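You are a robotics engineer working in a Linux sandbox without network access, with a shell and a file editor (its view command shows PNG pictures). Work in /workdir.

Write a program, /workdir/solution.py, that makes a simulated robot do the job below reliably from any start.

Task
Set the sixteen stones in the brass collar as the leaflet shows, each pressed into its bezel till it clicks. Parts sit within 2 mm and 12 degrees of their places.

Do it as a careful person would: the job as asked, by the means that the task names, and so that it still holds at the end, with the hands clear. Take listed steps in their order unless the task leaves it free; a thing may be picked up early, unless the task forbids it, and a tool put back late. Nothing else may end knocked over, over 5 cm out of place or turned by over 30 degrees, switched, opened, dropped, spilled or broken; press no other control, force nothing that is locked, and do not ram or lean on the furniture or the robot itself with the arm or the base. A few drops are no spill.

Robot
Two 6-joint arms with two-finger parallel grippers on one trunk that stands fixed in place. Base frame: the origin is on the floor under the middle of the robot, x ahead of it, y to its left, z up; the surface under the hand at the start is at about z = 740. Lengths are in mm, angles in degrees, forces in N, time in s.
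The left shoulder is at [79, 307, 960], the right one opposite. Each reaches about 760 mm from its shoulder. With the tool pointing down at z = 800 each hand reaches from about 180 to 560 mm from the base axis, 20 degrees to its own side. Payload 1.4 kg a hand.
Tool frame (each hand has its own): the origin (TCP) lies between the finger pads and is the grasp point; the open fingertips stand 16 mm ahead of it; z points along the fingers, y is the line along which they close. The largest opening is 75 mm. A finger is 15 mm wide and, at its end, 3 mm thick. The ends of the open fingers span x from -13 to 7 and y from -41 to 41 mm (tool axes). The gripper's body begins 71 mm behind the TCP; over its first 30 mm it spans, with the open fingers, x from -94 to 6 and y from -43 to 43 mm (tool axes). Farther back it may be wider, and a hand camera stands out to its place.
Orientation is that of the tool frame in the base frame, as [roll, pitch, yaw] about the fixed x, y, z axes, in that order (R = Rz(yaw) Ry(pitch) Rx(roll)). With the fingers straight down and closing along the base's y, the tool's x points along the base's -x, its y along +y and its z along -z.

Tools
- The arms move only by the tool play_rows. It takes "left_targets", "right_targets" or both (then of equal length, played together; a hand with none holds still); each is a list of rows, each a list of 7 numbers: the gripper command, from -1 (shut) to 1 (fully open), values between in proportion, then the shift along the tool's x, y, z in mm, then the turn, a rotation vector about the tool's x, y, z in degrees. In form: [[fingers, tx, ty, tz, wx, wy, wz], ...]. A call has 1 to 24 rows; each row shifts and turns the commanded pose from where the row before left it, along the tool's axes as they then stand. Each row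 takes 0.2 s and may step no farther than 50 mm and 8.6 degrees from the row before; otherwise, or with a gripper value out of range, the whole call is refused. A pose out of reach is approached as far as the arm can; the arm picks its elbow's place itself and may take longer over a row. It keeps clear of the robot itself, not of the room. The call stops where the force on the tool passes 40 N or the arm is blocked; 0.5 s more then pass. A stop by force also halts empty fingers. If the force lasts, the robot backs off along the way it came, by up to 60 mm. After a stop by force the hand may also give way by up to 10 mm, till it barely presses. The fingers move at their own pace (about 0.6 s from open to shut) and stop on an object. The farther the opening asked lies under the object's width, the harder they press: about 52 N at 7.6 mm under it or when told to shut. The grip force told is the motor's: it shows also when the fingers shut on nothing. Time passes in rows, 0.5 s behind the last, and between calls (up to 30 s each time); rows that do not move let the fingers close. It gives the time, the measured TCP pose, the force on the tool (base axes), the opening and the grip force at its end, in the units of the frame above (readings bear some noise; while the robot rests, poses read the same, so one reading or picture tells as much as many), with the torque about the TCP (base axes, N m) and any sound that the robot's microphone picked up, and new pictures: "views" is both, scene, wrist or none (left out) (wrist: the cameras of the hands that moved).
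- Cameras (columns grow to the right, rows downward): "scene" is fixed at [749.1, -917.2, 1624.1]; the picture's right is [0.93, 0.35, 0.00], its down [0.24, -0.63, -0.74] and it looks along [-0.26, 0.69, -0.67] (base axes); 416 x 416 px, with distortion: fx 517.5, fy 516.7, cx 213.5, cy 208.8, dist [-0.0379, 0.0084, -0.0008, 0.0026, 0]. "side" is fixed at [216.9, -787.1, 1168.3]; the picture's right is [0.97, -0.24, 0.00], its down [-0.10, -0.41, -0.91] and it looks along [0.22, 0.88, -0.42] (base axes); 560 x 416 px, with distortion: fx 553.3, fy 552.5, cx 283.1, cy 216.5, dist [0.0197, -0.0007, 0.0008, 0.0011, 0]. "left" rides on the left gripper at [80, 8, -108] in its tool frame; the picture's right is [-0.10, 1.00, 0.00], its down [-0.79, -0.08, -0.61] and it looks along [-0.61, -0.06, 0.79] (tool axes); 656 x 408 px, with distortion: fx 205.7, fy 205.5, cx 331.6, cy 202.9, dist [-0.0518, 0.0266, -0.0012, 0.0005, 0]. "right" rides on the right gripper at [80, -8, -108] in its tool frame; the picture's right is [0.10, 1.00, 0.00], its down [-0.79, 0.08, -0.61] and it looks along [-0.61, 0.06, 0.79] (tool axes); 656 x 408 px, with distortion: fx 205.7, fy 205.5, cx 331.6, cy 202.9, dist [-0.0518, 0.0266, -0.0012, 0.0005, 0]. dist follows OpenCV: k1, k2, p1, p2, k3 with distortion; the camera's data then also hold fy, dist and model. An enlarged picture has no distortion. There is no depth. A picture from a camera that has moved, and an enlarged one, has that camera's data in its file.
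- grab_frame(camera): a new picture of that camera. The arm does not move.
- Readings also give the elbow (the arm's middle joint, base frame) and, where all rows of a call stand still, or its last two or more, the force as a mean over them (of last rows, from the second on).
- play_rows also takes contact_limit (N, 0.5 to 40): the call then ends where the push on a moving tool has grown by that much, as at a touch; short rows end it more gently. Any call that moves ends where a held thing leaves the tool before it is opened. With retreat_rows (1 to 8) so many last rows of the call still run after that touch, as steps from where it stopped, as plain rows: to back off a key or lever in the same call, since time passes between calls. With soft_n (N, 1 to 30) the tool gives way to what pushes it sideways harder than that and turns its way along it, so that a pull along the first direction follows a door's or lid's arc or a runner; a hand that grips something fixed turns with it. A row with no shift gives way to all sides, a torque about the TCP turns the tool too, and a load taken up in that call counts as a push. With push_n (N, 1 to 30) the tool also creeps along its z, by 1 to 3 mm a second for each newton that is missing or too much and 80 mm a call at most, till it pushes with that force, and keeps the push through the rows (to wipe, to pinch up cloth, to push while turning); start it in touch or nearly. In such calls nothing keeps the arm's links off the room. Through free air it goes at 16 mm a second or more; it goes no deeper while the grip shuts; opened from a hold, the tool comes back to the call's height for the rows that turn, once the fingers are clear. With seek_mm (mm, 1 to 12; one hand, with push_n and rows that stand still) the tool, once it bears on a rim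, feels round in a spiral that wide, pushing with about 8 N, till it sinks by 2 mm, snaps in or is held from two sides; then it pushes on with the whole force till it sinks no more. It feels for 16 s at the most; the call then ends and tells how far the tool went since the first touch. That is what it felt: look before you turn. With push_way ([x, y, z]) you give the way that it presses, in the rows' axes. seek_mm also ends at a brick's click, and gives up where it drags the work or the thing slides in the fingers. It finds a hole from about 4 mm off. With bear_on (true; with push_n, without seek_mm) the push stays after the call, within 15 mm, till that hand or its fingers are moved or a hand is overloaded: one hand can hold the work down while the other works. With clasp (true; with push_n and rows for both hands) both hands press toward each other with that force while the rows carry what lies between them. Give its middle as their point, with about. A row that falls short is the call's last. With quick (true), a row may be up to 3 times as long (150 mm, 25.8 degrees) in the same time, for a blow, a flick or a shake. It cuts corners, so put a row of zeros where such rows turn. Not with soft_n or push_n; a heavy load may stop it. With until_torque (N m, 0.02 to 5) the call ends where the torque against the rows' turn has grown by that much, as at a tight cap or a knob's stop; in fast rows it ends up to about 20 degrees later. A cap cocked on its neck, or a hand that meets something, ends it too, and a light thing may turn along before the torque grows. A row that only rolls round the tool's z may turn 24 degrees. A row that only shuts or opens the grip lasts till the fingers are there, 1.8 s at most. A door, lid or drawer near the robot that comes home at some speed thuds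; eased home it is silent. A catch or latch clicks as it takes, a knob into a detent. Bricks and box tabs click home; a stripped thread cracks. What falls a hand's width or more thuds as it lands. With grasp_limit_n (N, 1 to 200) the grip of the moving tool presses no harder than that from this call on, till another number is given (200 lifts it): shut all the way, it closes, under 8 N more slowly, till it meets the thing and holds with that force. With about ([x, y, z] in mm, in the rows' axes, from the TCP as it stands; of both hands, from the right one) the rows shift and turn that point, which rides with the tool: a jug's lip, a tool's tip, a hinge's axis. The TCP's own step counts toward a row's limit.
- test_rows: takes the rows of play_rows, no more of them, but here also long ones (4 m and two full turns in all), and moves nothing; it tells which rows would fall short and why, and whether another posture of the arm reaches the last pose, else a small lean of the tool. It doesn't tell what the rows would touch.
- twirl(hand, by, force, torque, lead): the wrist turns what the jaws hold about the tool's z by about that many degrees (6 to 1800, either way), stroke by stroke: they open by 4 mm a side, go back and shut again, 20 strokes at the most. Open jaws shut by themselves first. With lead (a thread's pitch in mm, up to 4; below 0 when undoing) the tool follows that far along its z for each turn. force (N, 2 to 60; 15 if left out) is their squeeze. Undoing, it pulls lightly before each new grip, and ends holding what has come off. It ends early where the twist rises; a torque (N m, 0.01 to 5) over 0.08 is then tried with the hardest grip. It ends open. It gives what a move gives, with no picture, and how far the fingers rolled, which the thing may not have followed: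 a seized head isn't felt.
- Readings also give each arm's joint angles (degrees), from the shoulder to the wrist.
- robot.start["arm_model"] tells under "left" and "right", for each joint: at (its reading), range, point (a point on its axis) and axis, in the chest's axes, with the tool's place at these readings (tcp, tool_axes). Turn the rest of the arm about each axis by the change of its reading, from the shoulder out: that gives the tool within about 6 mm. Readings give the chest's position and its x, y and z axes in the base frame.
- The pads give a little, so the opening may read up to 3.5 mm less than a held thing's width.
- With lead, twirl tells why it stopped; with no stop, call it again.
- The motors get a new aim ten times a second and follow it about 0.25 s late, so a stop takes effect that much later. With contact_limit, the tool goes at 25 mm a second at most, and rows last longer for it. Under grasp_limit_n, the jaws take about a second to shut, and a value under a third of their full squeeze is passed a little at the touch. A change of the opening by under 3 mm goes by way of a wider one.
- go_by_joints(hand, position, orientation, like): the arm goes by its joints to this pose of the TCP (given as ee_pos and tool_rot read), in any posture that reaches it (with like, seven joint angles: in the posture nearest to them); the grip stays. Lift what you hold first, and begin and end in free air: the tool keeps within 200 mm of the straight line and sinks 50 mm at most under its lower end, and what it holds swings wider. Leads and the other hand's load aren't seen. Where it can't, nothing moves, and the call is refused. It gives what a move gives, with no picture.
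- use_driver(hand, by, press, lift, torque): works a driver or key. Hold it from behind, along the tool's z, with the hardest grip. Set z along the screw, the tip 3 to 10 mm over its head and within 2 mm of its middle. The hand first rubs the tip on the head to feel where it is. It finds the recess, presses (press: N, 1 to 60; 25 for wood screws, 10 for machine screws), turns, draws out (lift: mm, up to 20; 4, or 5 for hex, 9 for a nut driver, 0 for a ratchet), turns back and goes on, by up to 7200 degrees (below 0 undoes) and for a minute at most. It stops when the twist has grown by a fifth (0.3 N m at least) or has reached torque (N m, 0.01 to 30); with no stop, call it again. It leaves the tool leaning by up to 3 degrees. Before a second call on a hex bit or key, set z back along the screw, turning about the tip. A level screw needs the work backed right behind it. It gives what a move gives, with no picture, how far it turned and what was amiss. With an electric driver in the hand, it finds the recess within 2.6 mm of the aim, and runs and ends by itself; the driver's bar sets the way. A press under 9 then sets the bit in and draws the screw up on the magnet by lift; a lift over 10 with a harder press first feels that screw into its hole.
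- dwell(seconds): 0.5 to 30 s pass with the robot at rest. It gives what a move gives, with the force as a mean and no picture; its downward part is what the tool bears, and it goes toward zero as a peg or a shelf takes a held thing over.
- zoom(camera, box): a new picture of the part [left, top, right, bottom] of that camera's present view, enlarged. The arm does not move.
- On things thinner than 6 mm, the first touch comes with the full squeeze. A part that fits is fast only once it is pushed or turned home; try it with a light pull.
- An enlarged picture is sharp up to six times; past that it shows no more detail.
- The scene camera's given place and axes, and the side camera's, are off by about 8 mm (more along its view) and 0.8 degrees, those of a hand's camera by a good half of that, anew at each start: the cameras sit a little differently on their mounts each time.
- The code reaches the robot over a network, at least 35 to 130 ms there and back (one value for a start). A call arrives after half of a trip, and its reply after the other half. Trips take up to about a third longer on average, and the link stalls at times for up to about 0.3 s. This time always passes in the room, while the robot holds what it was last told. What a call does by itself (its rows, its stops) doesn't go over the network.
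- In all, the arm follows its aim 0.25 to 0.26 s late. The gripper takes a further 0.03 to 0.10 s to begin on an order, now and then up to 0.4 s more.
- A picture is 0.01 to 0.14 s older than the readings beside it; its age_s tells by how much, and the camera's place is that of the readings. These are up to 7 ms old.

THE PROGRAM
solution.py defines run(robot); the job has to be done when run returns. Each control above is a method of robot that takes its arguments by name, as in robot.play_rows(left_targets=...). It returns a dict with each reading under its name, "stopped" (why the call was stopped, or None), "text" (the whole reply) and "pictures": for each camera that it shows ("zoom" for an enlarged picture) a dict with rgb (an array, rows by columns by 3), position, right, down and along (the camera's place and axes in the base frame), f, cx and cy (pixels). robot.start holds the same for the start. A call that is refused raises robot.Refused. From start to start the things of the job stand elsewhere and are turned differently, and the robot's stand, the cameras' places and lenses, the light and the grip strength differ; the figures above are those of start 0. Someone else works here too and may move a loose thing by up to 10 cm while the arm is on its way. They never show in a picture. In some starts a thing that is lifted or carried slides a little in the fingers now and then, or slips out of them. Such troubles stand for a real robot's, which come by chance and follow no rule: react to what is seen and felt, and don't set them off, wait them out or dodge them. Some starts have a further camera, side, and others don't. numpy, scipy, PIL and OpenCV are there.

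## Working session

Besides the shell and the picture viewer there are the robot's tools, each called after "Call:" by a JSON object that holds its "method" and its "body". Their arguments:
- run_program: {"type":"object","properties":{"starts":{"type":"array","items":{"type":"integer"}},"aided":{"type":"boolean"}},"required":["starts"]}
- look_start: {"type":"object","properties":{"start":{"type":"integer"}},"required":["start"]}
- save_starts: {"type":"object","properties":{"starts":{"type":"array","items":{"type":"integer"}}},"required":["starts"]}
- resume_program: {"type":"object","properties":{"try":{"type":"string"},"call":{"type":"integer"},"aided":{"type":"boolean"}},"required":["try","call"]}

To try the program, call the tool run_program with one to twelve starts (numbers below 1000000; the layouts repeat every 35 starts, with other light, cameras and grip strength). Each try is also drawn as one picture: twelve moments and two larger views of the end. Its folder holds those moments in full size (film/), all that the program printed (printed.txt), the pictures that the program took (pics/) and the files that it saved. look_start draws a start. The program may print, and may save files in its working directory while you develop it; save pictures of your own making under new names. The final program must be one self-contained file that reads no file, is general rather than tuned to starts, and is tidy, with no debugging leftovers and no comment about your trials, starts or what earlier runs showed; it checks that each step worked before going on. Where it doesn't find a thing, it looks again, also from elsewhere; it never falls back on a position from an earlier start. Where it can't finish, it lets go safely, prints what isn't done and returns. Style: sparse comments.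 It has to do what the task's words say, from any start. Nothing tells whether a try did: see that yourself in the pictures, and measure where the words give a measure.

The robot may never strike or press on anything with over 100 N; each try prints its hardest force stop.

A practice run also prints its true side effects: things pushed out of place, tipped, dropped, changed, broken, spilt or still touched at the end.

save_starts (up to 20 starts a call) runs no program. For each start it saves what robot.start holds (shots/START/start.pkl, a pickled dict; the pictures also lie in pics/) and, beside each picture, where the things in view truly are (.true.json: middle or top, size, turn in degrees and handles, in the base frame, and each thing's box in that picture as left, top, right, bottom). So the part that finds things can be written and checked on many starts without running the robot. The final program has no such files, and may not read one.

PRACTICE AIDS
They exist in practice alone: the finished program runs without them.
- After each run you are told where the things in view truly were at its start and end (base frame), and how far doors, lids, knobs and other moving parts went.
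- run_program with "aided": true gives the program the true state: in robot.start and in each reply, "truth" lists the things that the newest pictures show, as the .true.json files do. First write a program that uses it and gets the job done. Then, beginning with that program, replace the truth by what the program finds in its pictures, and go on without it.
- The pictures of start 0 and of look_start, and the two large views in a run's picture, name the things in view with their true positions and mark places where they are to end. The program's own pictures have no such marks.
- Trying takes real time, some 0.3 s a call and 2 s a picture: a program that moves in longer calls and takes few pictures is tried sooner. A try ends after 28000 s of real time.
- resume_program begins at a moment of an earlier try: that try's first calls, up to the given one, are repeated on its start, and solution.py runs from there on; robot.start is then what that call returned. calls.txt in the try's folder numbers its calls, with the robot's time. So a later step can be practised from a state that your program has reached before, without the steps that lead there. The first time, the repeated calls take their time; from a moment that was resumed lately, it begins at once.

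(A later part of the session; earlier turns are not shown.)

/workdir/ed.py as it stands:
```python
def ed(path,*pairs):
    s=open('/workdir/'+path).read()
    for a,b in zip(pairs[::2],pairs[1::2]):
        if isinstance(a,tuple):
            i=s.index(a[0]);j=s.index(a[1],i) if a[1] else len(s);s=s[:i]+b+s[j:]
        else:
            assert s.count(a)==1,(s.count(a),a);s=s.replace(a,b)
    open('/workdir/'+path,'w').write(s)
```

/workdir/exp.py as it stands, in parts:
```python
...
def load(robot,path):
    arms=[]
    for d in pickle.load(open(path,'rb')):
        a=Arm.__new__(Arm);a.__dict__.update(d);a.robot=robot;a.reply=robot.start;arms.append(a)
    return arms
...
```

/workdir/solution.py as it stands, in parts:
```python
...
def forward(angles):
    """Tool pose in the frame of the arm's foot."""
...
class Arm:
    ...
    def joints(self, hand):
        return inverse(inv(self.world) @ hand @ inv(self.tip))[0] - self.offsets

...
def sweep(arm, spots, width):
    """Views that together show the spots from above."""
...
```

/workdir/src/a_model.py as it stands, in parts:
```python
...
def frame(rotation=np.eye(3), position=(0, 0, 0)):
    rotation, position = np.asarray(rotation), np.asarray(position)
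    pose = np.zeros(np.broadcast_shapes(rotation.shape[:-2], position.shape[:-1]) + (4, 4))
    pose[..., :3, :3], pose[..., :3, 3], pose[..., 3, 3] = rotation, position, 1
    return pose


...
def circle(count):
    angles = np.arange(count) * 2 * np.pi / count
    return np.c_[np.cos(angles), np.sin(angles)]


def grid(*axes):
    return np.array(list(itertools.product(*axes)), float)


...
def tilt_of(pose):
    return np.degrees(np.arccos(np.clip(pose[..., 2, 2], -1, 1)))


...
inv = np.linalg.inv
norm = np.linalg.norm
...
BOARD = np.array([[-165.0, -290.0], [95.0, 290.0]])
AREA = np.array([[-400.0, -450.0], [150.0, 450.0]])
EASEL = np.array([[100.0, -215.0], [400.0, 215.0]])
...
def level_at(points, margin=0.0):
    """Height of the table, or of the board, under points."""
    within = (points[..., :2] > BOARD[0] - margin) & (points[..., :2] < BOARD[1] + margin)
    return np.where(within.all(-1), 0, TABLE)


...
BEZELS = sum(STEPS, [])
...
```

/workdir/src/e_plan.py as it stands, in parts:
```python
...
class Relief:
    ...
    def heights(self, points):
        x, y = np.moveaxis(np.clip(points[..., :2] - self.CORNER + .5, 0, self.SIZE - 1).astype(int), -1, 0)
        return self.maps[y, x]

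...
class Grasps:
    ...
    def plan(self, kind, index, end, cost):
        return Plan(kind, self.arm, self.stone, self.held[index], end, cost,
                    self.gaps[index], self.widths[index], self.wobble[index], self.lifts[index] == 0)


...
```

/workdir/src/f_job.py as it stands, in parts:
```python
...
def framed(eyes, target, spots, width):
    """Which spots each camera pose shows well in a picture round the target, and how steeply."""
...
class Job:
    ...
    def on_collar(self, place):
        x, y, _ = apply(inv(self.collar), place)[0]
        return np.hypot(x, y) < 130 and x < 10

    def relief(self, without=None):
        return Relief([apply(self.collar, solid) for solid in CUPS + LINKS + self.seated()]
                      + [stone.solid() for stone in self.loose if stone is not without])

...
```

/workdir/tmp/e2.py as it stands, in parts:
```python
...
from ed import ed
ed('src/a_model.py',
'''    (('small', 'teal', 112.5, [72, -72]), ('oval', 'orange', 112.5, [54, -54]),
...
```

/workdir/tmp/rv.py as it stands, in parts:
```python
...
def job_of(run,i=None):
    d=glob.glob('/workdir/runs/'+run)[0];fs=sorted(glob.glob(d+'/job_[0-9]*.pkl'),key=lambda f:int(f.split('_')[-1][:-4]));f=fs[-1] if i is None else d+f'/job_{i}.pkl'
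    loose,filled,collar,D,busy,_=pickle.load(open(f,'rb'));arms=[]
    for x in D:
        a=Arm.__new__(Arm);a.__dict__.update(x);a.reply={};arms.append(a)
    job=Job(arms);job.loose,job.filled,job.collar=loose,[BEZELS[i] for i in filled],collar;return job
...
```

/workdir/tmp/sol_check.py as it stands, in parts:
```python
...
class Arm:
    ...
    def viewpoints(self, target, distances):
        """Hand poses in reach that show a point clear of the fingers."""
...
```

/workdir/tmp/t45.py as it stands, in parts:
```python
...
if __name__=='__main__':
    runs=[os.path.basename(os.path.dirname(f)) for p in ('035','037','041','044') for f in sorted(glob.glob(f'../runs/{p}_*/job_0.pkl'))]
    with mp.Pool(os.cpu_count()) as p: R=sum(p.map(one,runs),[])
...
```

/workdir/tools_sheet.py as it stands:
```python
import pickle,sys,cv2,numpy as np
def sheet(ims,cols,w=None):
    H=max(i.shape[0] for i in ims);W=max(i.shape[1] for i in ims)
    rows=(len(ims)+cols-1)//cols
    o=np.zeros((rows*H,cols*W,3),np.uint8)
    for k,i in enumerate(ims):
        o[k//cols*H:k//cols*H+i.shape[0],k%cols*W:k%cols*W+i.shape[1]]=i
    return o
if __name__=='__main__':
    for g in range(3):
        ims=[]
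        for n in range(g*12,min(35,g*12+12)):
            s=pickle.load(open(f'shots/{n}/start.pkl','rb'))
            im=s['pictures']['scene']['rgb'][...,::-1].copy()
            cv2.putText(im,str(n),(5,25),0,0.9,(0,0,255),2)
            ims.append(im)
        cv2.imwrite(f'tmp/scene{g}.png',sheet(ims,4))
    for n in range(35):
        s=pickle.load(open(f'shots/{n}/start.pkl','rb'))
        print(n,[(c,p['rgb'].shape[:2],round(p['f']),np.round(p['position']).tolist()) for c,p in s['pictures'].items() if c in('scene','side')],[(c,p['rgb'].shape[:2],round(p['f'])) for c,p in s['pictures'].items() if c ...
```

```bash
cd /workdir; sed -n 1,70p src/bb_stones.py; echo ------; cat src/d_setup.py; echo -----; cat tmp/rv.py
```

```text
# ---------------------------------------------------------------- stones in pictures

EDGE_BIAS = 0.05
SOFT = .9


def tint(rgb, colour, scale):
    """Above 0 where a picture, at that many pixels to the millimetre, looks like such a stone."""
    red, green, blue = np.moveaxis(np.log(blurred(rgb, .6 + .1 * scale) + 12), -1, 0)
    warm, yellow = red - green, green - blue
    if colour == 'white':
        light = np.logaddexp(blue, red - 1.2)
        coarse = blurred(cv2.resize(light, None, fx=1 / scale, fy=1 / scale, interpolation=cv2.INTER_AREA), 1)
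        ring = cv2.circle(np.zeros((35, 35), np.uint8), (17, 17), 17, 1)
        around = cv2.resize(cv2.erode(cv2.dilate(coarse, ring), np.ones((15, 15))), light.shape[::-1])
        return np.min([light - around - .07, .3 - yellow, yellow + .15, .22 - abs(warm)], 0)
    if colour == 'orange':
        return np.min([yellow - .64, .75 - warm, 2 * (warm - .14 - .1 * yellow)], 0)
    return {'red': warm - .4 - .3 * np.maximum(yellow, 0), 'teal': -warm - .35, 'blue': -yellow - .28}[colour]


def patches(mask, scale):
    """Centres of the stone-sized patches of a mask."""
    mask = cv2.morphologyEx(mask.astype(np.uint8), cv2.MORPH_CLOSE, disc(2 * scale))
    _, _, stats, centres = cv2.connectedComponentsWithStats(cv2.morphologyEx(mask, cv2.MORPH_OPEN, disc(6 * scale)))
    areas = stats[1:, cv2.CC_STAT_AREA] / scale ** 2
    return centres[1:][(areas > 50) & (areas < 1200)]


def spot_stones(view):
    """Colours and rough places of what may be stones."""
    scale, found = 1.5, []
    ground = np.stack(np.meshgrid(*[np.arange(*span, 1 / scale) for span in AREA.T], [0.0]), -1)[:, :, 0]
    pixels = view.project(ground)
    plan = sample(view.rgb, pixels)
    seen = (sample(view.hidden, pixels, 1) == 0) & (unit(view.pose[:3, 3] - ground)[..., 2] > .5)
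    seen &= (ground[..., :2] < EASEL[0]).any(-1) | (ground[..., :2] > EASEL[1]).any(-1)
    for colour in SHAPES:
        for centre in patches((tint(plan, colour, scale) > 0) & seen, scale):
            pixel = view.project(np.r_[AREA[0] + centre / scale, 0])
            place = view.on_level(pixel, HALF_HEIGHT)
            found.append((colour, place if level_at(place) == 0 else view.on_level(pixel, TABLE + HALF_HEIGHT)))
    return found


def best_loop(scores, stiffness):
    """One column for each row of a closed band, with high scores and few jumps."""
    count, columns = len(scores), np.arange(scores.shape[1])
    jumps = stiffness * np.abs(columns[:, None] - columns) ** 1.5
    total, sources = np.zeros(len(columns)), []
    for row in np.vstack([scores[count // 2:], scores, scores[:count // 2]]):
        options = total - jumps
        sources.append(options.argmax(1))
        total = options.max(1) + row
    path = [total.argmax()]
    for source in sources[:0:-1]:
        path.append(source[path[-1]])
    return np.array(path[::-1][count - count // 2:][:count])


def hull_sides(pixels):
    corners = cv2.convexHull(pixels.astype(np.float32))[:, 0].astype(float)
    sides = np.roll(corners, -1, 0) - corners
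    return corners, sides, unit(sides[:, ::-1] * [1, -1] + 1e-12)


def round_hull(pixels, values):
    """Values at even steps along the hull of their pixels, and the hull's normals there."""
------


# ---------------------------------------------------------------- getting one's bearings

class Trouble(Exception):
    pass


def beside(arm, ahead, outward, height, heading=0.0, tilt=0.0):
    """A hand pose given from the arm's foot, mirrored for the right arm."""
    pose = frame(pointing(heading * arm.sign, tilt), [ahead, outward * arm.sign, 0])
    pose = arm.world @ pose
    pose[2, 3] = height
    return pose


def park(arm):
    arm.travel(beside(arm, 190, 170, 120, 40), 70)


def calibrate_tips(arm):
    """Finds the fingertips in the camera's frame; two openings give their distance."""
    eye, local = arm.eye[:3, 3], apply(inv(arm.eye), np.array([-2.0, 0, -1]))[0]
    for aside in (100, 30, 170, -40, 230, 65, 135, 0):
        arm.travel(frame(pointing(0, 0), [-300, aside * arm.sign, 45]), 70)
        ends, gaps = [], []
        for gap in (68, 10):
            arm.set_gap(gap, 5)
            ends.append(finger_ends(View(arm.enlarge(local, 115), arm.eye)))
            gaps.append(arm.opening())
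        if any(end is None for end in ends):
            log('tips none')  #D
            continue
        (wide, narrow), middles = np.diff(ends, axis=1)[:, 0], np.mean(ends, 1)
        scale = (gaps[0] - gaps[1]) / (wide[1] - narrow[1])
        log('tips', arm.side, middles.ravel(), scale, wide, narrow * scale - [0, gaps[1], 0])  #D
        if abs(scale - 1) < .3 and norm(middles[0] - middles[1]) < 1 and abs(wide[2]) < 3.5:
            arm.tip_seen = apply(inv(arm.eye), eye + (middles.mean(0) - eye) * scale)[0]
            return arm.adopt(arm.errors)
    raise Trouble(f'the {arm.side} fingertips are not to be made out')


def sight_collar(arm, slack):
    view = arm.look(COLLAR_MIDDLE, 300)
    before = view.pose  #D
    middle = align_to_collar(view, slack, least=150)
    if middle is not None:
        arm.learn(view, middle)
        log(' sight', view.angles, view.quality, apply(view.pose @ inv(before), middle)[0] - middle) if 0 else 0  #D
    else:  #D
        log(' sight failed', view.angles, getattr(view, 'quality', None))  #D
    return middle is not None


def look_down_on(arm, point):
    hands = arm.viewpoints(point, (260, 320, 380))
    if len(hands):
        steepness = unit((hands @ arm.eye)[:, :3, 3] - point)[:, 2]
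        arm.gap = 0
        arm.travel(hands[(steepness - arm.distance(hands) / 900).argmax()], 70, rest=2)


def match_collar(arm):
    """Searches a wide view for the collar, for all likely errors of the wrist, and adopts a good match."""
    view, matches = arm.look(COLLAR_MIDDLE, 790), []
    for errors in grid(range(-9, 10, 3), (-5, 0, 5)) @ np.eye(len(ERROR_SIZES))[[3, 5]]:
        arm.assume(arm.collar, errors)
        view.pose = arm.hand() @ arm.eye
        matches.append((*find_collar(view, np.eye(4), 220, range(-24, 25, 4)), errors))
    score, pose, errors = max(matches, key=lambda match: match[0])
    log('collar', score, (arm.collar @ pose)[:3, 3], rotvec(pose[:3, :3]), errors[[3, 5]])  #D
    arm.assume(arm.collar @ pose, errors)
    return score > .45


def locate_collar(arm, guess):
    for ahead, outward, heading in ((300, -170, -15), (380, -280, 0), (380, -40, -30), (300, -330, 20)):
        arm.assume(guess)
        arm.travel(beside(arm, ahead, outward, 230, heading, 35), rest=2)
        for _ in range(3):
            if not match_collar(arm):
                break
            if sight_collar(arm, 25):
                return
            look_down_on(arm, COLLAR_MIDDLE)
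    arm.assume(guess)
    raise Trouble('the collar is not to be found')


def calibrate_joints(arm):
    """Looks at the collar from postures that differ as much as can be."""
    def views():
        hands = arm.viewpoints(COLLAR_MIDDLE, (210, 260, 320, 380))
        return hands, arm.joints(hands) * [2, 2, 2, 1.5, 2, 1]

    postures, chosen = views()[1], [0]
    for _ in range(11):
        chosen.append(norm(postures[:, None] - postures[chosen[1:] or chosen], axis=2).min(1).argmax())
    wanted = list(postures[chosen[1:]])
    while wanted:
        hands, postures = views()
        hands = hands[norm(postures[:, None] - wanted, axis=2).argmin(0)]
        nearest = arm.distance(hands).argmin()
        del wanted[nearest]
        arm.travel(hands[nearest], 70, rest=2)
        sight_collar(arm, 30 if len(arm.sightings) < 5 else 12)
    log('errors', arm.errors, 'rms', np.sqrt((arm.residual ** 2).mean(0)), 'tip', arm.tip[:3, 3] - TIP, 't', arm.reply['time'])  #D
    if len(arm.sightings) < 6:
        raise Trouble(f'the {arm.side} hand sees too little of the collar')


def calibrate(arms):
    guess = arms[0].collar
    park(arms[1])
    for arm in arms:
        locate_collar(arm, guess)
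        calibrate_tips(arm)
        calibrate_joints(arm)
        park(arm)
        guess = arm.foot @ inv(arm.world)
-----
import sys; sys.path.insert(0,'/workdir')
import os,json; os.environ['OFF']='1'
from dev import *
import dev
from tools_sheet import sheet
class R: pass
def job_of(run,i=None):
    d=glob.glob('/workdir/runs/'+run)[0];fs=sorted(glob.glob(d+'/job_[0-9]*.pkl'),key=lambda f:int(f.split('_')[-1][:-4]));f=fs[-1] if i is None else d+f'/job_{i}.pkl'
    loose,filled,collar,D,busy,_=pickle.load(open(f,'rb'));arms=[]
    for x in D:
        a=Arm.__new__(Arm);a.__dict__.update(x);a.reply={};arms.append(a)
    job=Job(arms);job.loose,job.filled,job.collar=loose,[BEZELS[i] for i in filled],collar;return job
def view_at(run,t,arm,gap,k=0):
    d=glob.glob('/workdir/runs/'+run)[0]
    Z=[float(l.split()[1]) for l in open(d+'/calls.txt') if l.split()[-1]=='zoom']
    F=sorted(glob.glob(d+'/pics/*zoom.png'),key=lambda f:int(f.split('/')[-1].split('_')[0]));Z=Z[-len(F):]
    f=F[next(i for i,z in enumerate(Z) if z>t+.3)+k];pic=json.load(open(f[:-3]+'json'));pic['rgb']=cv2.imread(f)[...,::-1].copy()
    arm.enlarge=lambda *a:pic;arm.reply={arm.side+'_finger_gap':gap};return arm.look(np.zeros(3),100)
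def show(view,solids=(),edges=(),text=''):
    im=np.ascontiguousarray(view.rgb[...,::-1]).copy();im[view.hidden>0]=im[view.hidden>0]//2+np.uint8([90,0,0])
    for X,c in zip(solids,[(0,255,0),(0,0,255)]): cv2.polylines(im,[np.round(cv2.convexHull(view.project(X).astype(np.float32))*8).astype(np.int32)],True,c,1,cv2.LINE_AA,3)
    for q in edges: cv2.circle(im,np.round(q*8).astype(int),6,(255,0,255),-1,cv2.LINE_AA,3)
    cv2.putText(im,text,(3,14),0,.45,(0,255,0),1);return im
```

```bash
cd /workdir; cat src/c_arm.py; ls runs | tail -8; ls runs/046* | head -30
```

```text
# ---------------------------------------------------------------- an arm

# joint offsets, shift and turn of the collar, shift and turn of the camera on its mount
ERROR_SIZES = np.array([1, 1, 1, 3, 3, 3, 30, 30, 3, 3, 6, 6, 6, .5, .5, .5])
SHAKE = np.array([.35, 1, -1, 1, 1, 1])
# degrees that the joints give way for a newton pressed down, by the lever in millimetres
GIVE = np.degrees(1e-3 / np.array([80, 80, 80, 16, 16, 16]))


class Arm:
    def __init__(self, robot, side, collar):
        self.robot, self.side = robot, side
        self.sign = 1 if side == 'left' else -1
        self.foot = frame(position=np.array(robot.start['chest position']) + [60, 300 * self.sign, 0])
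        self.sightings, self.clicks, self.drift = [], 0, np.zeros(3)
        self.take_reading(robot.start)
        self.aim = self.reading
        self.gap = self.reply[side + '_finger_gap']
        self.lens = robot.start['pictures'][side]
        self.given_mount = inv(self.foot @ self.aim) @ camera_pose(self.lens)
        self.tip_seen = apply(inv(self.given_mount), TIP)[0]
        self.assume(collar)

    # -- what the readings mean

    def model(self, errors):
        world = inv(self.collar @ frame(rot_about(2, errors[9]), errors[6:9])) @ self.foot
        mount = frame(position=errors[10:13]) @ self.given_mount @ frame(rot(errors[13:16]))
        return errors[:6], world, mount

    def adopt(self, errors):
        self.errors = errors
        self.offsets, self.world, self.mount = self.model(errors)
        self.tip = frame(position=apply(self.mount, self.tip_seen)[0])
        self.eye = inv(self.tip) @ self.mount

    def assume(self, collar, errors=np.zeros(len(ERROR_SIZES))):
        self.collar = collar
        self.adopt(errors)

    def learn(self, view, middle):
        """Refits the joint and camera errors, given a view whose pose the collar has shown."""
        self.sightings.append((view.angles, view.pose, middle))
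        angles, poses, middles = map(np.array, zip(*self.sightings))
        weights = 200 / np.maximum(norm(poses[:, :3, 3] - middles, axis=1, keepdims=True), 200)

        def misfit(errors):
            offsets, world, mount = self.model(errors)
            wrong = world @ forward(angles + offsets) @ mount @ inv(poses)
            shifts = apply(wrong, middles[:, None])[:, 0] - middles
            return np.r_[(np.c_[shifts, 3 * rotvec(wrong[:, :3, :3])] * weights).ravel() / .7, errors / ERROR_SIZES]

        fit = least_squares(misfit, self.errors, loss='soft_l1', x_scale=ERROR_SIZES, max_nfev=20)
        self.adopt(fit.x)
        self.residual = fit.fun[:-len(ERROR_SIZES)].reshape(-1, 6) * .7 / weights / [1, 1, 1, 3, 3, 3]  #D

    def take_reading(self, reply):
        rotation = Rotation.from_euler('xyz', reply[self.side + '_tool_rot'], degrees=True).as_matrix()
        self.reply, self.reading = reply, inv(self.foot) @ frame(rotation, reply[self.side + '_ee_pos'] + self.drift)
        self.listen(reply)

    def listen(self, reply):
        self.clicks += any(line.startswith('heard') and 'snap' in line for line in reply['text'].splitlines())

    def hand_at(self, angles):
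        return self.world @ forward(angles + self.offsets) @ self.tip

    def hand(self):
        return self.hand_at(inverse(self.reading)[0])

    def aimed_hand(self):
        return self.hand_at(inverse(self.aim)[0])

    def joints(self, hand):
        return inverse(inv(self.world) @ hand @ inv(self.tip))[0] - self.offsets

    def room(self, hand):
        """How far poses keep ahead of the robot's own plate and trunk."""
        x, _, z = np.moveaxis(apply(self.foot @ inv(self.world) @ hand, OUTERMOST), -1, 0)
        return (x - np.interp(z, (860, 900), (172, 125))).min(-1)

    def ease(self, hand):
        """How far poses lie within the arm's limits, in degrees; below 0 they are out of reach."""
        angles, spare = inverse(inv(self.world) @ hand @ inv(self.tip))
        base, _, elbow, wrist, yaw, roll = np.moveaxis(angles - self.offsets, -1, 0)
        limits = [elbow - 34, 160 - elbow, 84 - abs(wrist), 80 - abs(yaw), 113 - abs(roll), 75 - abs(base),
                  self.room(hand) / 3]
        return np.where(spare > 0, np.min(limits, 0), -99)

    def distance(self, hands):
        return np.abs(self.joints(hands) - inverse(self.aim)[0]).max(-1)

    def opening(self):
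        return self.reply[self.side + '_finger_gap']

    def has_dropped(self):
        return 'left the tool' in (self.reply['stopped'] or '')

    # -- moving

    def play(self, path, rest=0, **options):
        """Runs through a list of joint angles; tells whether all of it was done."""
        grip, rows = float(np.clip(self.gap / 37.5 - 1, -1, 1)), []
        for angles in path:
            goal = forward(angles)
            shift, turn = goal[:3, 3] - self.aim[:3, 3], rotvec(self.aim[:3, :3].T @ goal[:3, :3])
            count = int(max(norm(shift) / 49.5, norm(turn) / 8.5)) + 1
            for _ in range(count):
                step = shift @ self.aim[:3, :3] / count
                rows.append([grip, *step.tolist(), *(turn / count).tolist()])
                self.aim = self.aim @ frame(rot(turn / count), step)
        rows += [[grip] + [0.0] * 6] * rest
        for first in range(0, len(rows), 24):
            self.take_reading(self.robot.play_rows(**{self.side + '_targets': rows[first:first + 24]}, **options))
            hear(self)  #D
            if self.reply['stopped'] or 'out of reach' in self.reply['text']:
                log('  stop', self.side, self.reply['stopped'], [x[55:150] for x in self.reply['text'].split('\n') if 'reach' in x])  #D
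                self.aim = self.reading
                return False
        return True

    def route(self, hands, pace=1.0):
        """Joint angles, row by row, for a smooth way from the present aim through the poses."""
        corners = [inverse(self.aim)[0]] + [self.joints(hand) for hand in hands]
        parts, dense = np.linspace(0, 1, 41)[1:], [corners[:1]]
        for start, end in zip(corners, corners[1:]):
            poses = self.hand_at(start + np.outer(parts, end - start))
            first, last = self.hand_at(np.array([start, end]))[:, :3, 3]
            line = first + np.outer(parts, last - first)
            if norm(last - first) < 80 and np.abs(end - start).max() < 25:
                poses[:, :3, 3] = line
            poses[:, 2, 3] = np.maximum(poses[:, 2, 3], line[:, 2])
            poses[:-1, 0, 3] -= np.minimum(self.room(poses[:-1]), 0)
            dense.append(self.joints(poses))
        dense = np.vstack(dense)
        tools = forward(dense)
        steps = inv(tools[:-1]) @ tools[1:]
        cost = np.maximum(norm(steps[:, :3, 3], axis=1) / 45, norm(rotvec(steps[:, :3, :3]), axis=1) / 8)
        done = np.r_[0, np.cumsum(cost + 1e-9)]
        count = int(done[-1] * np.pi / 2 / pace + 2.5)
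        marks = done[-1] * (1 - np.cos(np.pi * np.arange(1, count + 1) / count)) / 2
        return np.column_stack([np.interp(marks, done, joint) for joint in dense.T])

    def move(self, *hands, pace=1.0, rest=1, settle=0.0):
        """With settle, a fading shake of that many degrees frees the joints from their friction."""
        path = list(self.route(hands, pace))
        if settle:
            count = 6 + int(10 * settle)
            path += [path[-1] + SHAKE * settle * (1 - i / count) * (-1) ** i for i in range(count + 1)]
        done = self.play(path, 0 if settle else rest)
        if settle or norm(self.reading[:3, 3] - self.aim[:3, 3]) > 9:
            self.aim = self.reading
        return done

    def travel(self, goal, level=45.0, **options):
        """Up, across and down, with the fingertips at least that high on the way."""
        for ahead in (0, 30):
            here = frame(position=(ahead, 0, ahead / 4)) @ self.aimed_hand()
            ways = [raised(pose, level - pose[2, 3]) for pose in (here, goal) if pose[2, 3] < level - 1]
            if self.move(*[here][:ahead], *ways, goal, **options) or self.distance(goal) < 6 or self.has_dropped():
                return

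    def set_gap(self, gap, rest=2, **options):
        self.gap = gap
        return self.play([], rest, **options)

    def levers(self, point):
        """How a point that rides with the hand moves for a degree of each joint."""
        angles = inverse(self.reading)[0] + np.vstack([np.zeros(6), np.eye(6) * .01])
        places = apply(self.hand_at(angles), point)[:, 0]
        return (places[1:] - places[0]).T / .01

    def steer(self, point, goal, tolerance):
        """Brings a point of the hand to a goal, mostly by the wrist, whose joints stick least."""
        for _ in range(10):
            error = goal - apply(self.hand(), point)[0]
            if norm(error[:2]) < tolerance and abs(error[2]) < 1.8:
                return
            if norm((self.aim - self.reading)[:3, 3]) > 12 or self.has_dropped():
                break
            error[2] -= np.clip(error[2], -.8, .8)
            levers = self.levers(point) * [.15, .5, .1, 1, 1, 0]
            step = levers.T @ np.linalg.solve(levers @ levers.T + np.eye(3) * .05, .7 * error)
            self.play([inverse(self.aim)[0] + step * [.15, .5, .1, 1, 1, 0]])
        log('   steer left', error)  #D

    def bear_down(self, shift, *forces):
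        """Shifts the aim, then lays it so far below that the tips press with those forces, one after the other."""
        path = list(self.route([frame(position=shift) @ self.aimed_hand()]))
        give = -np.degrees(self.levers(np.zeros(3))[2]) * GIVE
        return self.play(path + [path[-1] + give * force for force in forces])

    def descend(self, goal, *forces):
        """Lowers the fingertips to a point in steps, and bears down there; tells whether they have got there."""
        for step in range(4):
            above = self.hand()[2, 3] - goal[2]
            self.steer(np.zeros(3), goal + [0, 0, above], 1.2)
            if step > 1 and above < 8:
                self.bear_down([0, 0, -above], *forces)
                error = self.hand()[:3, 3] - goal
                return norm(error[:2]) < 2.5 and abs(error[2]) < 4
            self.bear_down([0, 0, 4 - above])
        return False

    # -- seeing

    def enlarge(self, local, width):
        """A picture about that many millimetres wide round a point that is given in the camera's frame."""
        size, f = np.array(self.lens['rgb'].shape[1::-1]), self.lens['f']
        box = size * np.clip(width * f / local[2] / size[0], 1 / 6, 1)
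        centre = local[:2] / local[2] * f + [self.lens['cx'], self.lens['cy']]
        corner = np.clip(centre - box / 2, 0, size - box)
        reply = self.robot.zoom(camera=self.side, box=[int(v) for v in (*corner, *(corner + box))])
        self.listen(reply)
        note(reply)  #D
        return reply['pictures']['zoom']

    def look(self, target, width):
        picture = self.enlarge(apply(inv(self.hand() @ self.eye), target)[0], width)
        reading = inv(self.foot) @ camera_pose(picture) @ inv(self.given_mount)
        self.drift, self.reading = self.drift + (reading - self.reading)[:3, 3], reading
        hand = self.hand()
        view = View(picture, hand @ self.eye,
                    [apply(hand, piece) for piece in finger_pieces(self.opening()) + [GRIPPER_BODY]])
        view.angles, view.hand = inverse(self.reading)[0], hand
        return view

    def viewpoints(self, target, distances):
        """Hand poses in reach that show a point clear of the fingers."""
        bearing = azimuth(target - self.world[:3, 3])
        options = grid(np.arange(-100, 101, 20) + bearing, range(-30, 46, 15), (-.6, 0, .6), (.15, .4), distances)
        heading, tilt, aside, ahead, distance = options.T
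        rotations = pointing(heading, tilt)
        spot = self.eye[:3, 3] + unit(np.c_[-ahead, aside, np.ones_like(ahead)]) * distance[:, None]
        hands = frame(rotations, target - np.einsum('nij,nj->ni', rotations, spot))
        points = apply(hands, np.vstack(finger_pieces(75) + [GRIPPER_BODY, CAMERA_BOX]))
        clear = (points[..., 2].min(1) > 44) & (points[..., 0].max(1) < 70)
        own = (hands[:, 0, 3] - self.world[0, 3] > 170) & (self.sign * (hands[:, 1, 3] - self.world[1, 3]) > -420)
        return hands[clear & own & (self.ease(hands) > 3)]
046_start127
046_start128
046_start129
046_start130
046_start131
046_start132
046_start133
046_start134
runs/046_start123:
calls.txt
film
film.png
pics
printed.txt
solution.py

runs/046_start124:
calls.txt
film
film.png
pics
printed.txt
solution.py

runs/046_start125:
calls.txt
film
film.png
pics
printed.txt
solution.py

runs/046_start126:
calls.txt
film
film.png
pics
printed.txt
```

```bash
cd /workdir; ls shots | head -50 | tr '\n' ' '; ls shots/4; python - <<'E'
import json,glob
f=glob.glob('/workdir/shots/4/**/*scene*.true.json',recursive=True)[0]
d=json.load(open(f));print(type(d)); 
for t in (d if isinstance(d,list) else d.get('things',d))[:6]: print(t)
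E
ls runs | grep -E "^0(35|37|41|44)"; sed -n 70,277p src/bb_stones.py
```

```text
0 1 10 11 12 13 14 15 16 17 18 19 2 20 21 22 23 24 25 26 27 28 29 3 30 31 32 33 34 4 5 6 7 8 9 pics
start.pkl
<class 'dict'>
{'name': 'small round red stone', 'centre': [429.0, 55.0, 746.0], 'size': [15.0, 15.0, 12.0], 'yaw': 104.0, 'tilt': 0, 'foot_top_z': [740.0, 752.0], 'box': [227, 246, 233, 252]}
{'name': 'square blue stone', 'centre': [508.0, -277.0, 746.0], 'size': [15.0, 15.0, 12.0], 'yaw': -112.0, 'tilt': 0, 'foot_top_z': [740.0, 752.0]}
{'name': 'small round white stone', 'centre': [615.0, 343.0, 758.0], 'size': [15.0, 15.0, 12.0], 'yaw': -72.0, 'tilt': 0, 'foot_top_z': [752.0, 764.0], 'box': [99, 286, 108, 294]}
{'name': 'large round red stone', 'centre': [431.0, -168.0, 746.0], 'size': [20.0, 20.0, 12.0], 'yaw': 179.0, 'tilt': 0, 'foot_top_z': [740.0, 752.0], 'box': [237, 221, 244, 226]}
{'name': 'small round white stone', 'centre': [713.0, 365.0, 746.0], 'size': [15.0, 15.0, 12.0], 'yaw': 90.0, 'tilt': 164, 'foot_top_z': [738.0, 754.0], 'box': [43, 289, 53, 299]}
{'name': 'square blue stone', 'centre': [505.0, -237.0, 747.0], 'size': [15.0, 15.0, 12.0], 'yaw': 13.0, 'tilt': 90, 'foot_top_z': [740.0, 755.0]}
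035_start21
035_start22
035_start27
035_start28
035_start30
035_start31
035_start32
035_start33
035_start34
035_start9
037_start30
037_start36
037_start39
037_start43
037_start44
037_start46
037_start48
037_start50
037_start54
037_start55
037_start59
037_start61
041_start35
041_start37
041_start38
041_start40
041_start41
041_start42
041_start45
041_start47
041_start49
041_start51
041_start52
041_start53
044_start102
044_start114
044_start137
044_start67
    """Values at even steps along the hull of their pixels, and the hull's normals there."""
    order = cv2.convexHull(pixels.astype(np.float32), returnPoints=False)[:, 0]
    corners = np.c_[pixels, values][np.r_[order, order[0]]]
    ends = np.r_[0, np.cumsum(norm(np.diff(corners[:, :2], axis=0), axis=1))]
    ring = np.column_stack([np.interp(np.linspace(0, ends[-1], 96, endpoint=False), ends, axis) for axis in corners.T])
    return ring[:, 2:], unit((np.roll(ring, -2, 0) - np.roll(ring, 2, 0))[:, 1::-1] * [1, -1])


def edge_strength(lines):
    """For colours along outward lines; a shadow's far side grows lighter, and so counts less."""
    slopes = np.gradient(lines, axis=1)
    lighter = slopes.mean(2, keepdims=True)
    return norm(np.dstack([slopes - lighter, np.maximum(-2 * lighter, .3 * lighter)]), axis=2)


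def trace(view, colour, guess, reach):
    """Points of a stone's outline in a close-up, within reach of the hull of guessed pixels."""
    ring, normals = round_hull(guess, guess)
    offsets = np.arange(-int(reach * DETAIL) - 2, int(reach * DETAIL) + 3.0)
    lines = ring[:, None] + normals[:, None] * offsets[:, None]
    free = sample(blurred(view.hidden, 2.5), lines, 1) < .02
    fine, coarse = (edge_strength(sample(np.log(blurred(view.rgb, sigma) + 25), lines)) for sigma in (.5, 3.5))
    edges = np.maximum(fine - SOFT * coarse, 0) * free
    inside = np.clip(sample(tint(view.rgb, colour, DETAIL), lines) / .1, -1, 1) * free
    inside = np.where(inside < 0, inside * np.interp(normals[:, 1:], (-.6, .2), (.4, .03)), inside)
    path = best_loop((np.sqrt(edges / .1) + np.cumsum(inside, 1) / DETAIL)[:, 2:-2], .12) + 2
    rows, near = np.arange(len(path))[:, None], path[:, None] + np.arange(-2, 3)
    shift, strength = peaks(edges[rows, near], np.arange(-2.0, 3))
    return (ring + normals * (offsets[path] + shift)[:, None])[free[rows, near].all(1) & (strength > .008)]


def find_outline(view, colour, place, slack, relief=None):
    """A close-up of the patch of that colour that is nearest to a place, and its outline."""
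    near = view.closeup(place, 2 * slack + 40)
    centres = patches((tint(near.rgb, colour, DETAIL) > 0) & (near.hidden == 0), DETAIL)
    centre = min(centres, key=lambda centre: norm(centre - near.centre), default=None)
    if centre is None or norm(centre - near.centre) > slack * DETAIL:
        return None
    for _ in range(2):
        place = near.pose[:3, 3] + near.rays(centre) * norm(place - near.pose[:3, 3])
        near = view.closeup(place, 44, relief)
        edges = trace(near, colour, near.centre + circle(48) * 10.5 * DETAIL, 7)
        if len(edges) < 30:
            return None
        centre = (edges.min(0) + edges.max(0)) / 2
    edges = trace(near, colour, edges, 2)
    return (near, edges) if len(edges) >= 30 else None


def outline_gaps(view, edges, points):
    """How far edge pixels lie outside the outline of a convex solid, in millimetres."""
    corners, _, normals = hull_sides(view.project(points))
    return (edges @ normals.T - (corners * normals).sum(1)).max(1) / DETAIL + EDGE_BIAS


def fit_outlines(outlines, shape, pose, turns, shifts):
    """Fits one turn, and a shift for each outline; the rows of turns and shifts are likely steps.

    Returns the mean pose and each outline's misfit.
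    """
    def poses(amounts):
        turn = amounts[:len(turns)] @ turns
        return [nudged(pose, np.r_[part @ shifts, turn], pose[:3, 3])
                for part in amounts[len(turns):].reshape(len(outlines), -1)]

    def gaps(amounts):
        return [outline_gaps(*seen, apply(moved, BODY[shape])) for seen, moved in zip(outlines, poses(amounts))]

    def misfit(amounts):
        return np.concatenate(gaps(amounts) + [amounts * .15])

    amounts = np.zeros(len(turns) + len(shifts) * len(outlines))
    for scale in (1.0, .15):
        amounts = least_squares(misfit, amounts, lambda x: approx_fprime(x, misfit, .003), loss='cauchy',
                                f_scale=scale, max_nfev=12, ftol=1e-3).x
    misfits = [.15 * np.log1p((part / .15) ** 2).mean() ** .5 for part in gaps(amounts)]
    return np.mean(poses(amounts), 0), np.array(misfits)


def plainness(near, shape, pose, poses, sigma):
    """How sharply each point of a stone's outline shows at poses close to one pose, and the outline's normals."""
    solid, logs = apply(pose, BODY[shape]), np.log(blurred(near.rgb, sigma) + 25)
    ring, normals = round_hull(near.project(solid), solid)
    pixels = near.project(apply(poses @ inv(pose), ring))
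    down, right = (sample(slope, pixels) for slope in np.gradient(logs - blurred(logs, 2 + 2 * sigma), axis=(0, 1)))
    x, y = normals.T[..., None]
    sharp = np.maximum(norm(right * x + down * y, axis=2) - norm(right * y - down * x, axis=2), 0)
    free = sample(blurred(near.hidden, 2.5), pixels, 1) < .05
    return np.where(free, sharp / (sharp + .012), .25), normals


def follow(view, stone, pose, doubt):
    """Finds a held stone by its edges, above or below where the picture should show it."""
    near, across = view.closeup(pose[:3, 3], 44), view.hand[:3, 1]
    turns = np.arange(-4, 5) * doubt * 1.5 if SYMMETRY[stone.shape] else [0]
    along, aside, turn = grid(np.arange(-6, 6.01, .12), np.arange(-.6, .61, .2), turns).T
    places = pose[:3, 3] + np.outer(along, np.cross(near.pose[:3, 2], across)) + np.outer(aside, across)
    poses = frame(rot_about(2, turn) @ pose[:3, :3], places)
    merits, normals = plainness(near, stone.shape, pose, poses, .8)
    upper, lower = (np.maximum(merits[:, sign * normals[:, 1] > .4].mean(1) - .15, 0) for sign in (-1, 1))
    costs = np.minimum((along / doubt) ** 2 / 2, 5) + (aside / .4) ** 2 / 2 + (turn / doubt / 2) ** 2 / 2
    best = (70 * np.sqrt(upper * lower) - costs).argmax()
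    draw(near, [apply(poses[best], BODY[stone.shape])])  #D
    follow.quality = upper[best], lower[best]  #D
    return poses[best]


def locate(view, stone, pose, relief, reach=11):
    """Finds a free stone by its edges, near a pose and turned alike; None if it isn't so."""
    near = view.closeup(pose[:3, 3], 34 + 2 * reach, relief)
    steps = grid(*[np.arange(-reach, reach + .1, .3)] * 2)
    poses = frame(position=steps @ near.pose[:3, :2].T) @ pose
    merits, normals = plainness(near, stone.shape, pose, poses, 1.3)
    sides = np.array([merits[:, normals @ way > .5].mean(1) for way in circle(6)])
    scores = np.sqrt(sides).mean(0) ** 2
    best = (scores - .004 * norm(steps, axis=1)).argmax()
    solid = apply(poses[best], BODY[stone.shape])
    coloured = (tint(near.rgb, stone.colour, DETAIL)[near.cover([solid]) > 0] > -.1).mean()
    edges = trace(near, stone.colour, near.project(solid), .8)
    locate.quality = [scores[best], coloured, 1]  #D
    draw(near, [solid], edges)  #D
    if scores[best] < (.45 if coloured > .04 else .65) or len(edges) < 30:
        return None
    fitted, (misfit,) = fit_outlines([(near, edges)], stone.shape, poses[best], np.eye(3)[2:] * 5, np.eye(3) * 2.5)
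    locate.quality[2] = misfit  #D
    return fitted if misfit < .19 and norm((fitted - poses[best])[:3, 3]) < 9 else None


locate.quality = [0, 0, 0]  #D
def orientations(shape):
    tilts = [(tilt, way) for tilt in range(0, 181, 15)
             for way in np.linspace(0, 360, int(24 * np.sin(np.radians(tilt))) + 1, endpoint=False)]
    tilt, way, spin = np.array([(*lean, spin) for lean in tilts for spin in range(0, SYMMETRY[shape] or 1, 15)]).T
    return rot_about(2, way) @ rot_about(1, tilt) @ rot_about(2, spin)


def rough_misfits(view, edges, shape, rotations, place):
    """Compares the outline's extent in all directions with that of the stone, turned in those ways."""
    ways = circle(24)
    broken = np.maximum(*(norm(edges - np.roll(edges, step, 0), axis=1) for step in (1, -1))) > 3 * DETAIL
    whole = ~broken[(edges @ ways.T).argmax(0)]
    ways = ways[whole] if whole.sum() > 6 else ways
    seen = (edges @ ways.T).max(0) / view.scale(place)
    extents = (BODY[shape][::2] @ (np.swapaxes(rotations, 1, 2) @ view.pose[:3, :2] @ ways.T)).max(1)
    return np.abs((extents - seen) @ (np.eye(len(ways)) - ways @ np.linalg.pinv(ways))).mean(1)


def meeting_point(outlines):
    """Where the lines of sight to the outlines' middles come nearest to each other."""
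    weights, sums = 0, 0
    for view, edges in outlines:
        ray = view.rays((edges.min(0) + edges.max(0)) / 2)
        across = np.eye(3) - .98 * np.outer(ray, ray)
        weights, sums = weights + across, sums + across @ (view.pose[:3, 3] + ray * view.f / DETAIL)
    return np.linalg.solve(weights, sums)


def identify(outlines, colour):
    """The stone that best explains the outlines, or None, and its lead over any other reading."""
    outlines, results = list(filter(None, outlines)), []
    if len(outlines) < 2:
        return None, 0
    place = meeting_point(outlines)
    for shape in SHAPES[colour]:
        rotations = orientations(shape)
        costs = np.mean([rough_misfits(*seen, shape, rotations, place) for seen in outlines], 0)
        for _ in range(5):
            best = rotations[costs.argmin()]
            if costs.min() < 1.2:
                pose, misfits = fit_outlines(outlines, shape, frame(best, place), np.eye(3) * 15, np.eye(3) * 4)
                results.append((np.log(misfits).sum() + .1 * (tilt_of(pose) > 10), shape, pose, misfits))
            costs[rotations[:, :, 2] @ best[:, 2] > .8] = 99
    if not results:
        return None, 0
    cost, shape, pose, misfits = min(results, key=lambda result: result[0])
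    rivals = [other[0] for other in results if other[1] != shape or other[2][:3, 2] @ pose[:3, 2] < .8]
    log('   id', shape, round(tilt_of(pose)), misfits * 100, round(min(rivals, default=cost + 1) - cost, 2)) if VERBOSE else 0  #D
    if np.sort(misfits)[len(misfits) // 2] > .15:
        return None, 0
    return Stone(colour, shape, pose), min(rivals, default=cost + 1) - cost


class Stone:
    """A loose stone. One on the collar is vague: its place is known, the rest is a guess."""

    def __init__(self, colour, shape, pose, vague=False):
        self.colour, self.shape, self.pose, self.vague = colour, shape, pose, vague
        self.failed_grasps, self.staged = [], False
        if tilt_of(pose) < 10:
            self.pose = flattened(pose)

    @property
    def place(self):
        return self.pose[:3, 3]

    def solid(self):
        return apply(self.pose, BODY[self.shape])

    def settle(self):
        """Takes the arm's errors out of the pose: the stone rests on the table or the board."""
        bottom = self.solid()[:, 2].min()
        edge = np.minimum(self.place[:2] - BOARD[0], BOARD[1] - self.place[:2])
        level = 0 if edge.min() > 6 or (edge.min() > -6 and bottom > TABLE / 2) else TABLE
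        self.pose = raised(self.pose, level - bottom)
        outward = np.eye(3)[edge.argmin()] * np.sign(self.place - [*BOARD.mean(0), 0])
        for _ in range(12):
            if (self.solid()[:, 2] < level_at(self.solid()) - 1).any():
                self.pose = frame(position=outward * .5) @ self.pose
```

```bash
cd /workdir; python - <<'E'
from ed import ed
ed('src/a_model.py','AREA = np.array([[-400.0, -450.0], [150.0, 450.0]])','AREA = np.array([[-440.0, -510.0], [240.0, 510.0]])')
E
cat > tmp/mv.py <<'E'
from rv import *
import sys, time
rng=np.random.default_rng(int(sys.argv[1]))
runs=[os.path.basename(r) for r in sorted(glob.glob('/workdir/runs/0[34][1457]_*')) if glob.glob(r+'/job_0.pkl') and os.path.basename(r)[:3] in('035','037','041','044')]
runs=runs[int(sys.argv[1])%2::2]
n=0;bad=0
for r in runs:
    job=job_of(r,0)
    spots = grid(np.arange(*AREA[:, 0], 20), np.arange(*AREA[:, 1], 20), [0])
    spots = spots[(level_at(spots) == 0) | (job.relief().heights(spots)[:, 0] < 0)]
    spots = spots[spots[:, 0] > job.arms[0].world[0, 3] + 130]
    for stone in list(job.loose):
        keep_=stone.pose.copy()
        for k in range(30):
            a=rng.uniform(0,2*np.pi);d=rng.uniform(60,100)
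            p=keep_[:3,3]+[d*np.cos(a),d*np.sin(a),0]
            ring=p+np.c_[circle(12)*16,np.zeros(12)]
            if not (level_at(ring)==level_at(keep_[:3,3])).all() or job.on_collar(p) or (abs(p[1])<235 and p[0]>85): continue
            if min(norm(p-o.place) for o in job.loose if o is not stone)<30: continue
            reach=min(norm((p-a_.world[:3,3])[:2]) for a_ in job.arms)
            base=(job.arms[0].foot@inv(job.arms[0].world)@np.r_[p,1])[:3]
            if not(reach>640 or reach<300 or abs(p[1])>430 or base[0]<290): continue
            stone.pose=frame(keep_[:3,:3],p)
            arm=min(job.arms,key=lambda a_:norm(p-a_.world[:3,3]))
            inspots=norm((spots-p)[:,:2],axis=1).min()
            sh=[]
            for w in (420,330,260):
                hands=arm.viewpoints(p,np.array([.55,.7,.9])*w)
                sh.append(int(framed(hands@arm.eye,p,p[None],w).astype(bool).sum()) if len(hands) else 0)
            nv=len(arm.viewpoints(p,(150,190,250,320)))
            bz=next(b for b in BEZELS if (b.colour,b.shape)==(stone.colour,stone.shape))
            others=job.loose; job.loose=[o for o in others if o is stone or (o.colour,o.shape)!=(stone.colour,stone.shape)]
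            try: pl=job.plan(bz); res=pl.kind+' '+pl.arm.side+(' other' if pl.stone is not stone else '')+' %.1f'%pl.cost
            except Exception as e: res='FAIL '+repr(e)[:50]
            job.loose=others
            flag=inspots>28 or not any(sh) or nv<3 or 'FAIL' in res
            n+=1;bad+=flag
            print('!!' if flag else '  ',r,'base',base[:2].round(),'col',p.round(),'reach %.0f'%reach,'tilt %.0f'%tilt_of(stone.pose),'spot %.0f'%inspots,sh,nv,res,flush=True)
            break
        stone.pose=keep_
print(n,bad)
E
cd tmp; (timeout 560 python mv.py 0 > mv0.txt 2>&1 & timeout 560 python mv.py 1 > mv1.txt 2>&1; wait); tail -n 2 mv0.txt mv1.txt; cat mv0.txt mv1.txt | wc -l; grep -h '!!' mv0.txt mv1.txt | head -70
```

```text
==> mv0.txt <==
   044_start137 base [ 327. -241.] col [-260. -297.   -6.] reach 261 tilt 0 spot 7 [459, 448, 277] 538 set right 4.9
131 3

==> mv1.txt <==
   044_start67 base [ 549. -379.] col [ -37. -436.   -6.] reach 487 tilt 0 spot 7 [275, 236, 143] 415 relay right 0.6
115 3
248
!! 035_start9 base [704. -49.] col [ 19. -10.   6.] reach 679 tilt 0 spot 1 [9, 3, 0] 74 FAIL Trouble('no hand can get at a oval blue stone')
!! 037_start44 base [737.  23.] col [54. 62.  6.] reach 731 tilt 0 spot 10 [0, 0, 0] 31 FAIL Trouble('no hand can get at a large teal stone')
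!! 037_start44 base [770. 270.] col [ 88. 309.  -3.] reach 710 tilt 35 spot 8 [4, 0, 0] 44 FAIL Trouble('no hand can get at a teardrop teal stone'
!! 037_start36 base [ 751. -102.] col [ 174. -263.   -6.] reach 726 tilt 0 spot 9 [2, 0, 0] 16 FAIL Trouble('no hand can get at a small teal stone')
!! 044_start114 base [721. -94.] col [ 39. -56.   6.] reach 686 tilt 0 spot 6 [6, 1, 0] 60 FAIL Trouble('no hand can get at a oval blue stone')
!! 044_start114 base [791. 282.] col [111. 320.  -5.] reach 731 tilt 146 spot 14 [0, 0, 0] 31 rake left 11.4
```

```bash
cd /workdir; python build.py; diff solution.py data/solution_v3.py; cp solution.py data/solution_v4.py; cd tmp; python - <<'E'
from rv import *
import time
for r in ('044_start114','035_start21'):
    job=job_of(r,0)
    spots = grid(np.arange(*AREA[:, 0], 20), np.arange(*AREA[:, 1], 20), [0])
    spots = spots[(level_at(spots) == 0) | (job.relief().heights(spots)[:, 0] < 0)]
    spots = spots[spots[:, 0] > job.arms[0].world[0, 3] + 130]
    distances = np.array([norm(spots - arm.world[:3, 3], axis=1) for arm in job.arms])
    for arm,own in zip(job.arms,distances==distances.min(0)):
        for w in (420,330,260):
            H=[]
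            def travel(h,*a,**k): H.append(h); arm.aim=forward(arm.joints(h))
            arm.travel=travel; arm.look=lambda t,w:t
            t=time.process_time();T=list(sweep(arm,spots[own],w))
            print(r,arm.side,w,len(T),'cpu %.1f'%(time.process_time()-t),'hand y',round(min(h[1,3] for h in H)),round(max(h[1,3] for h in H)),'x',round(min(h[0,3] for h in H)),round(max(h[0,3] for h in H)),'z',round(min(h[2,3] for h in H)))
E
```

```text
undefined set()
unused {'_', 'run', '__init__'}
unused attrs set()
lines 1652 long []
102c102
< AREA = np.array([[-440.0, -510.0], [240.0, 510.0]])
---
> AREA = np.array([[-400.0, -450.0], [150.0, 450.0]])
044_start114 left 420 8 cpu 0.5 hand y 128 400 x -404 -46 z 148
044_start114 left 330 18 cpu 0.7 hand y 102 478 x -391 -11 z 101
044_start114 left 260 13 cpu 0.8 hand y 92 449 x -400 -123 z 57
044_start114 right 420 13 cpu 0.8 hand y -406 23 x -395 -16 z 135
044_start114 right 330 14 cpu 0.8 hand y -444 19 x -410 -1 z 104
044_start114 right 260 18 cpu 1.1 hand y -475 21 x -402 37 z 55
035_start21 left 420 9 cpu 0.3 hand y 55 428 x -380 -74 z 91
035_start21 left 330 11 cpu 0.6 hand y 60 449 x -381 -99 z 105
035_start21 left 260 22 cpu 1.1 hand y 33 464 x -399 20 z 56
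035_start21 right 420 15 cpu 0.6 hand y -451 -68 x -384 22 z 113
035_start21 right 330 13 cpu 0.8 hand y -525 -52 x -396 22 z 51
035_start21 right 260 25 cpu 0.9 hand y -539 -28 x -357 33 z 52
```

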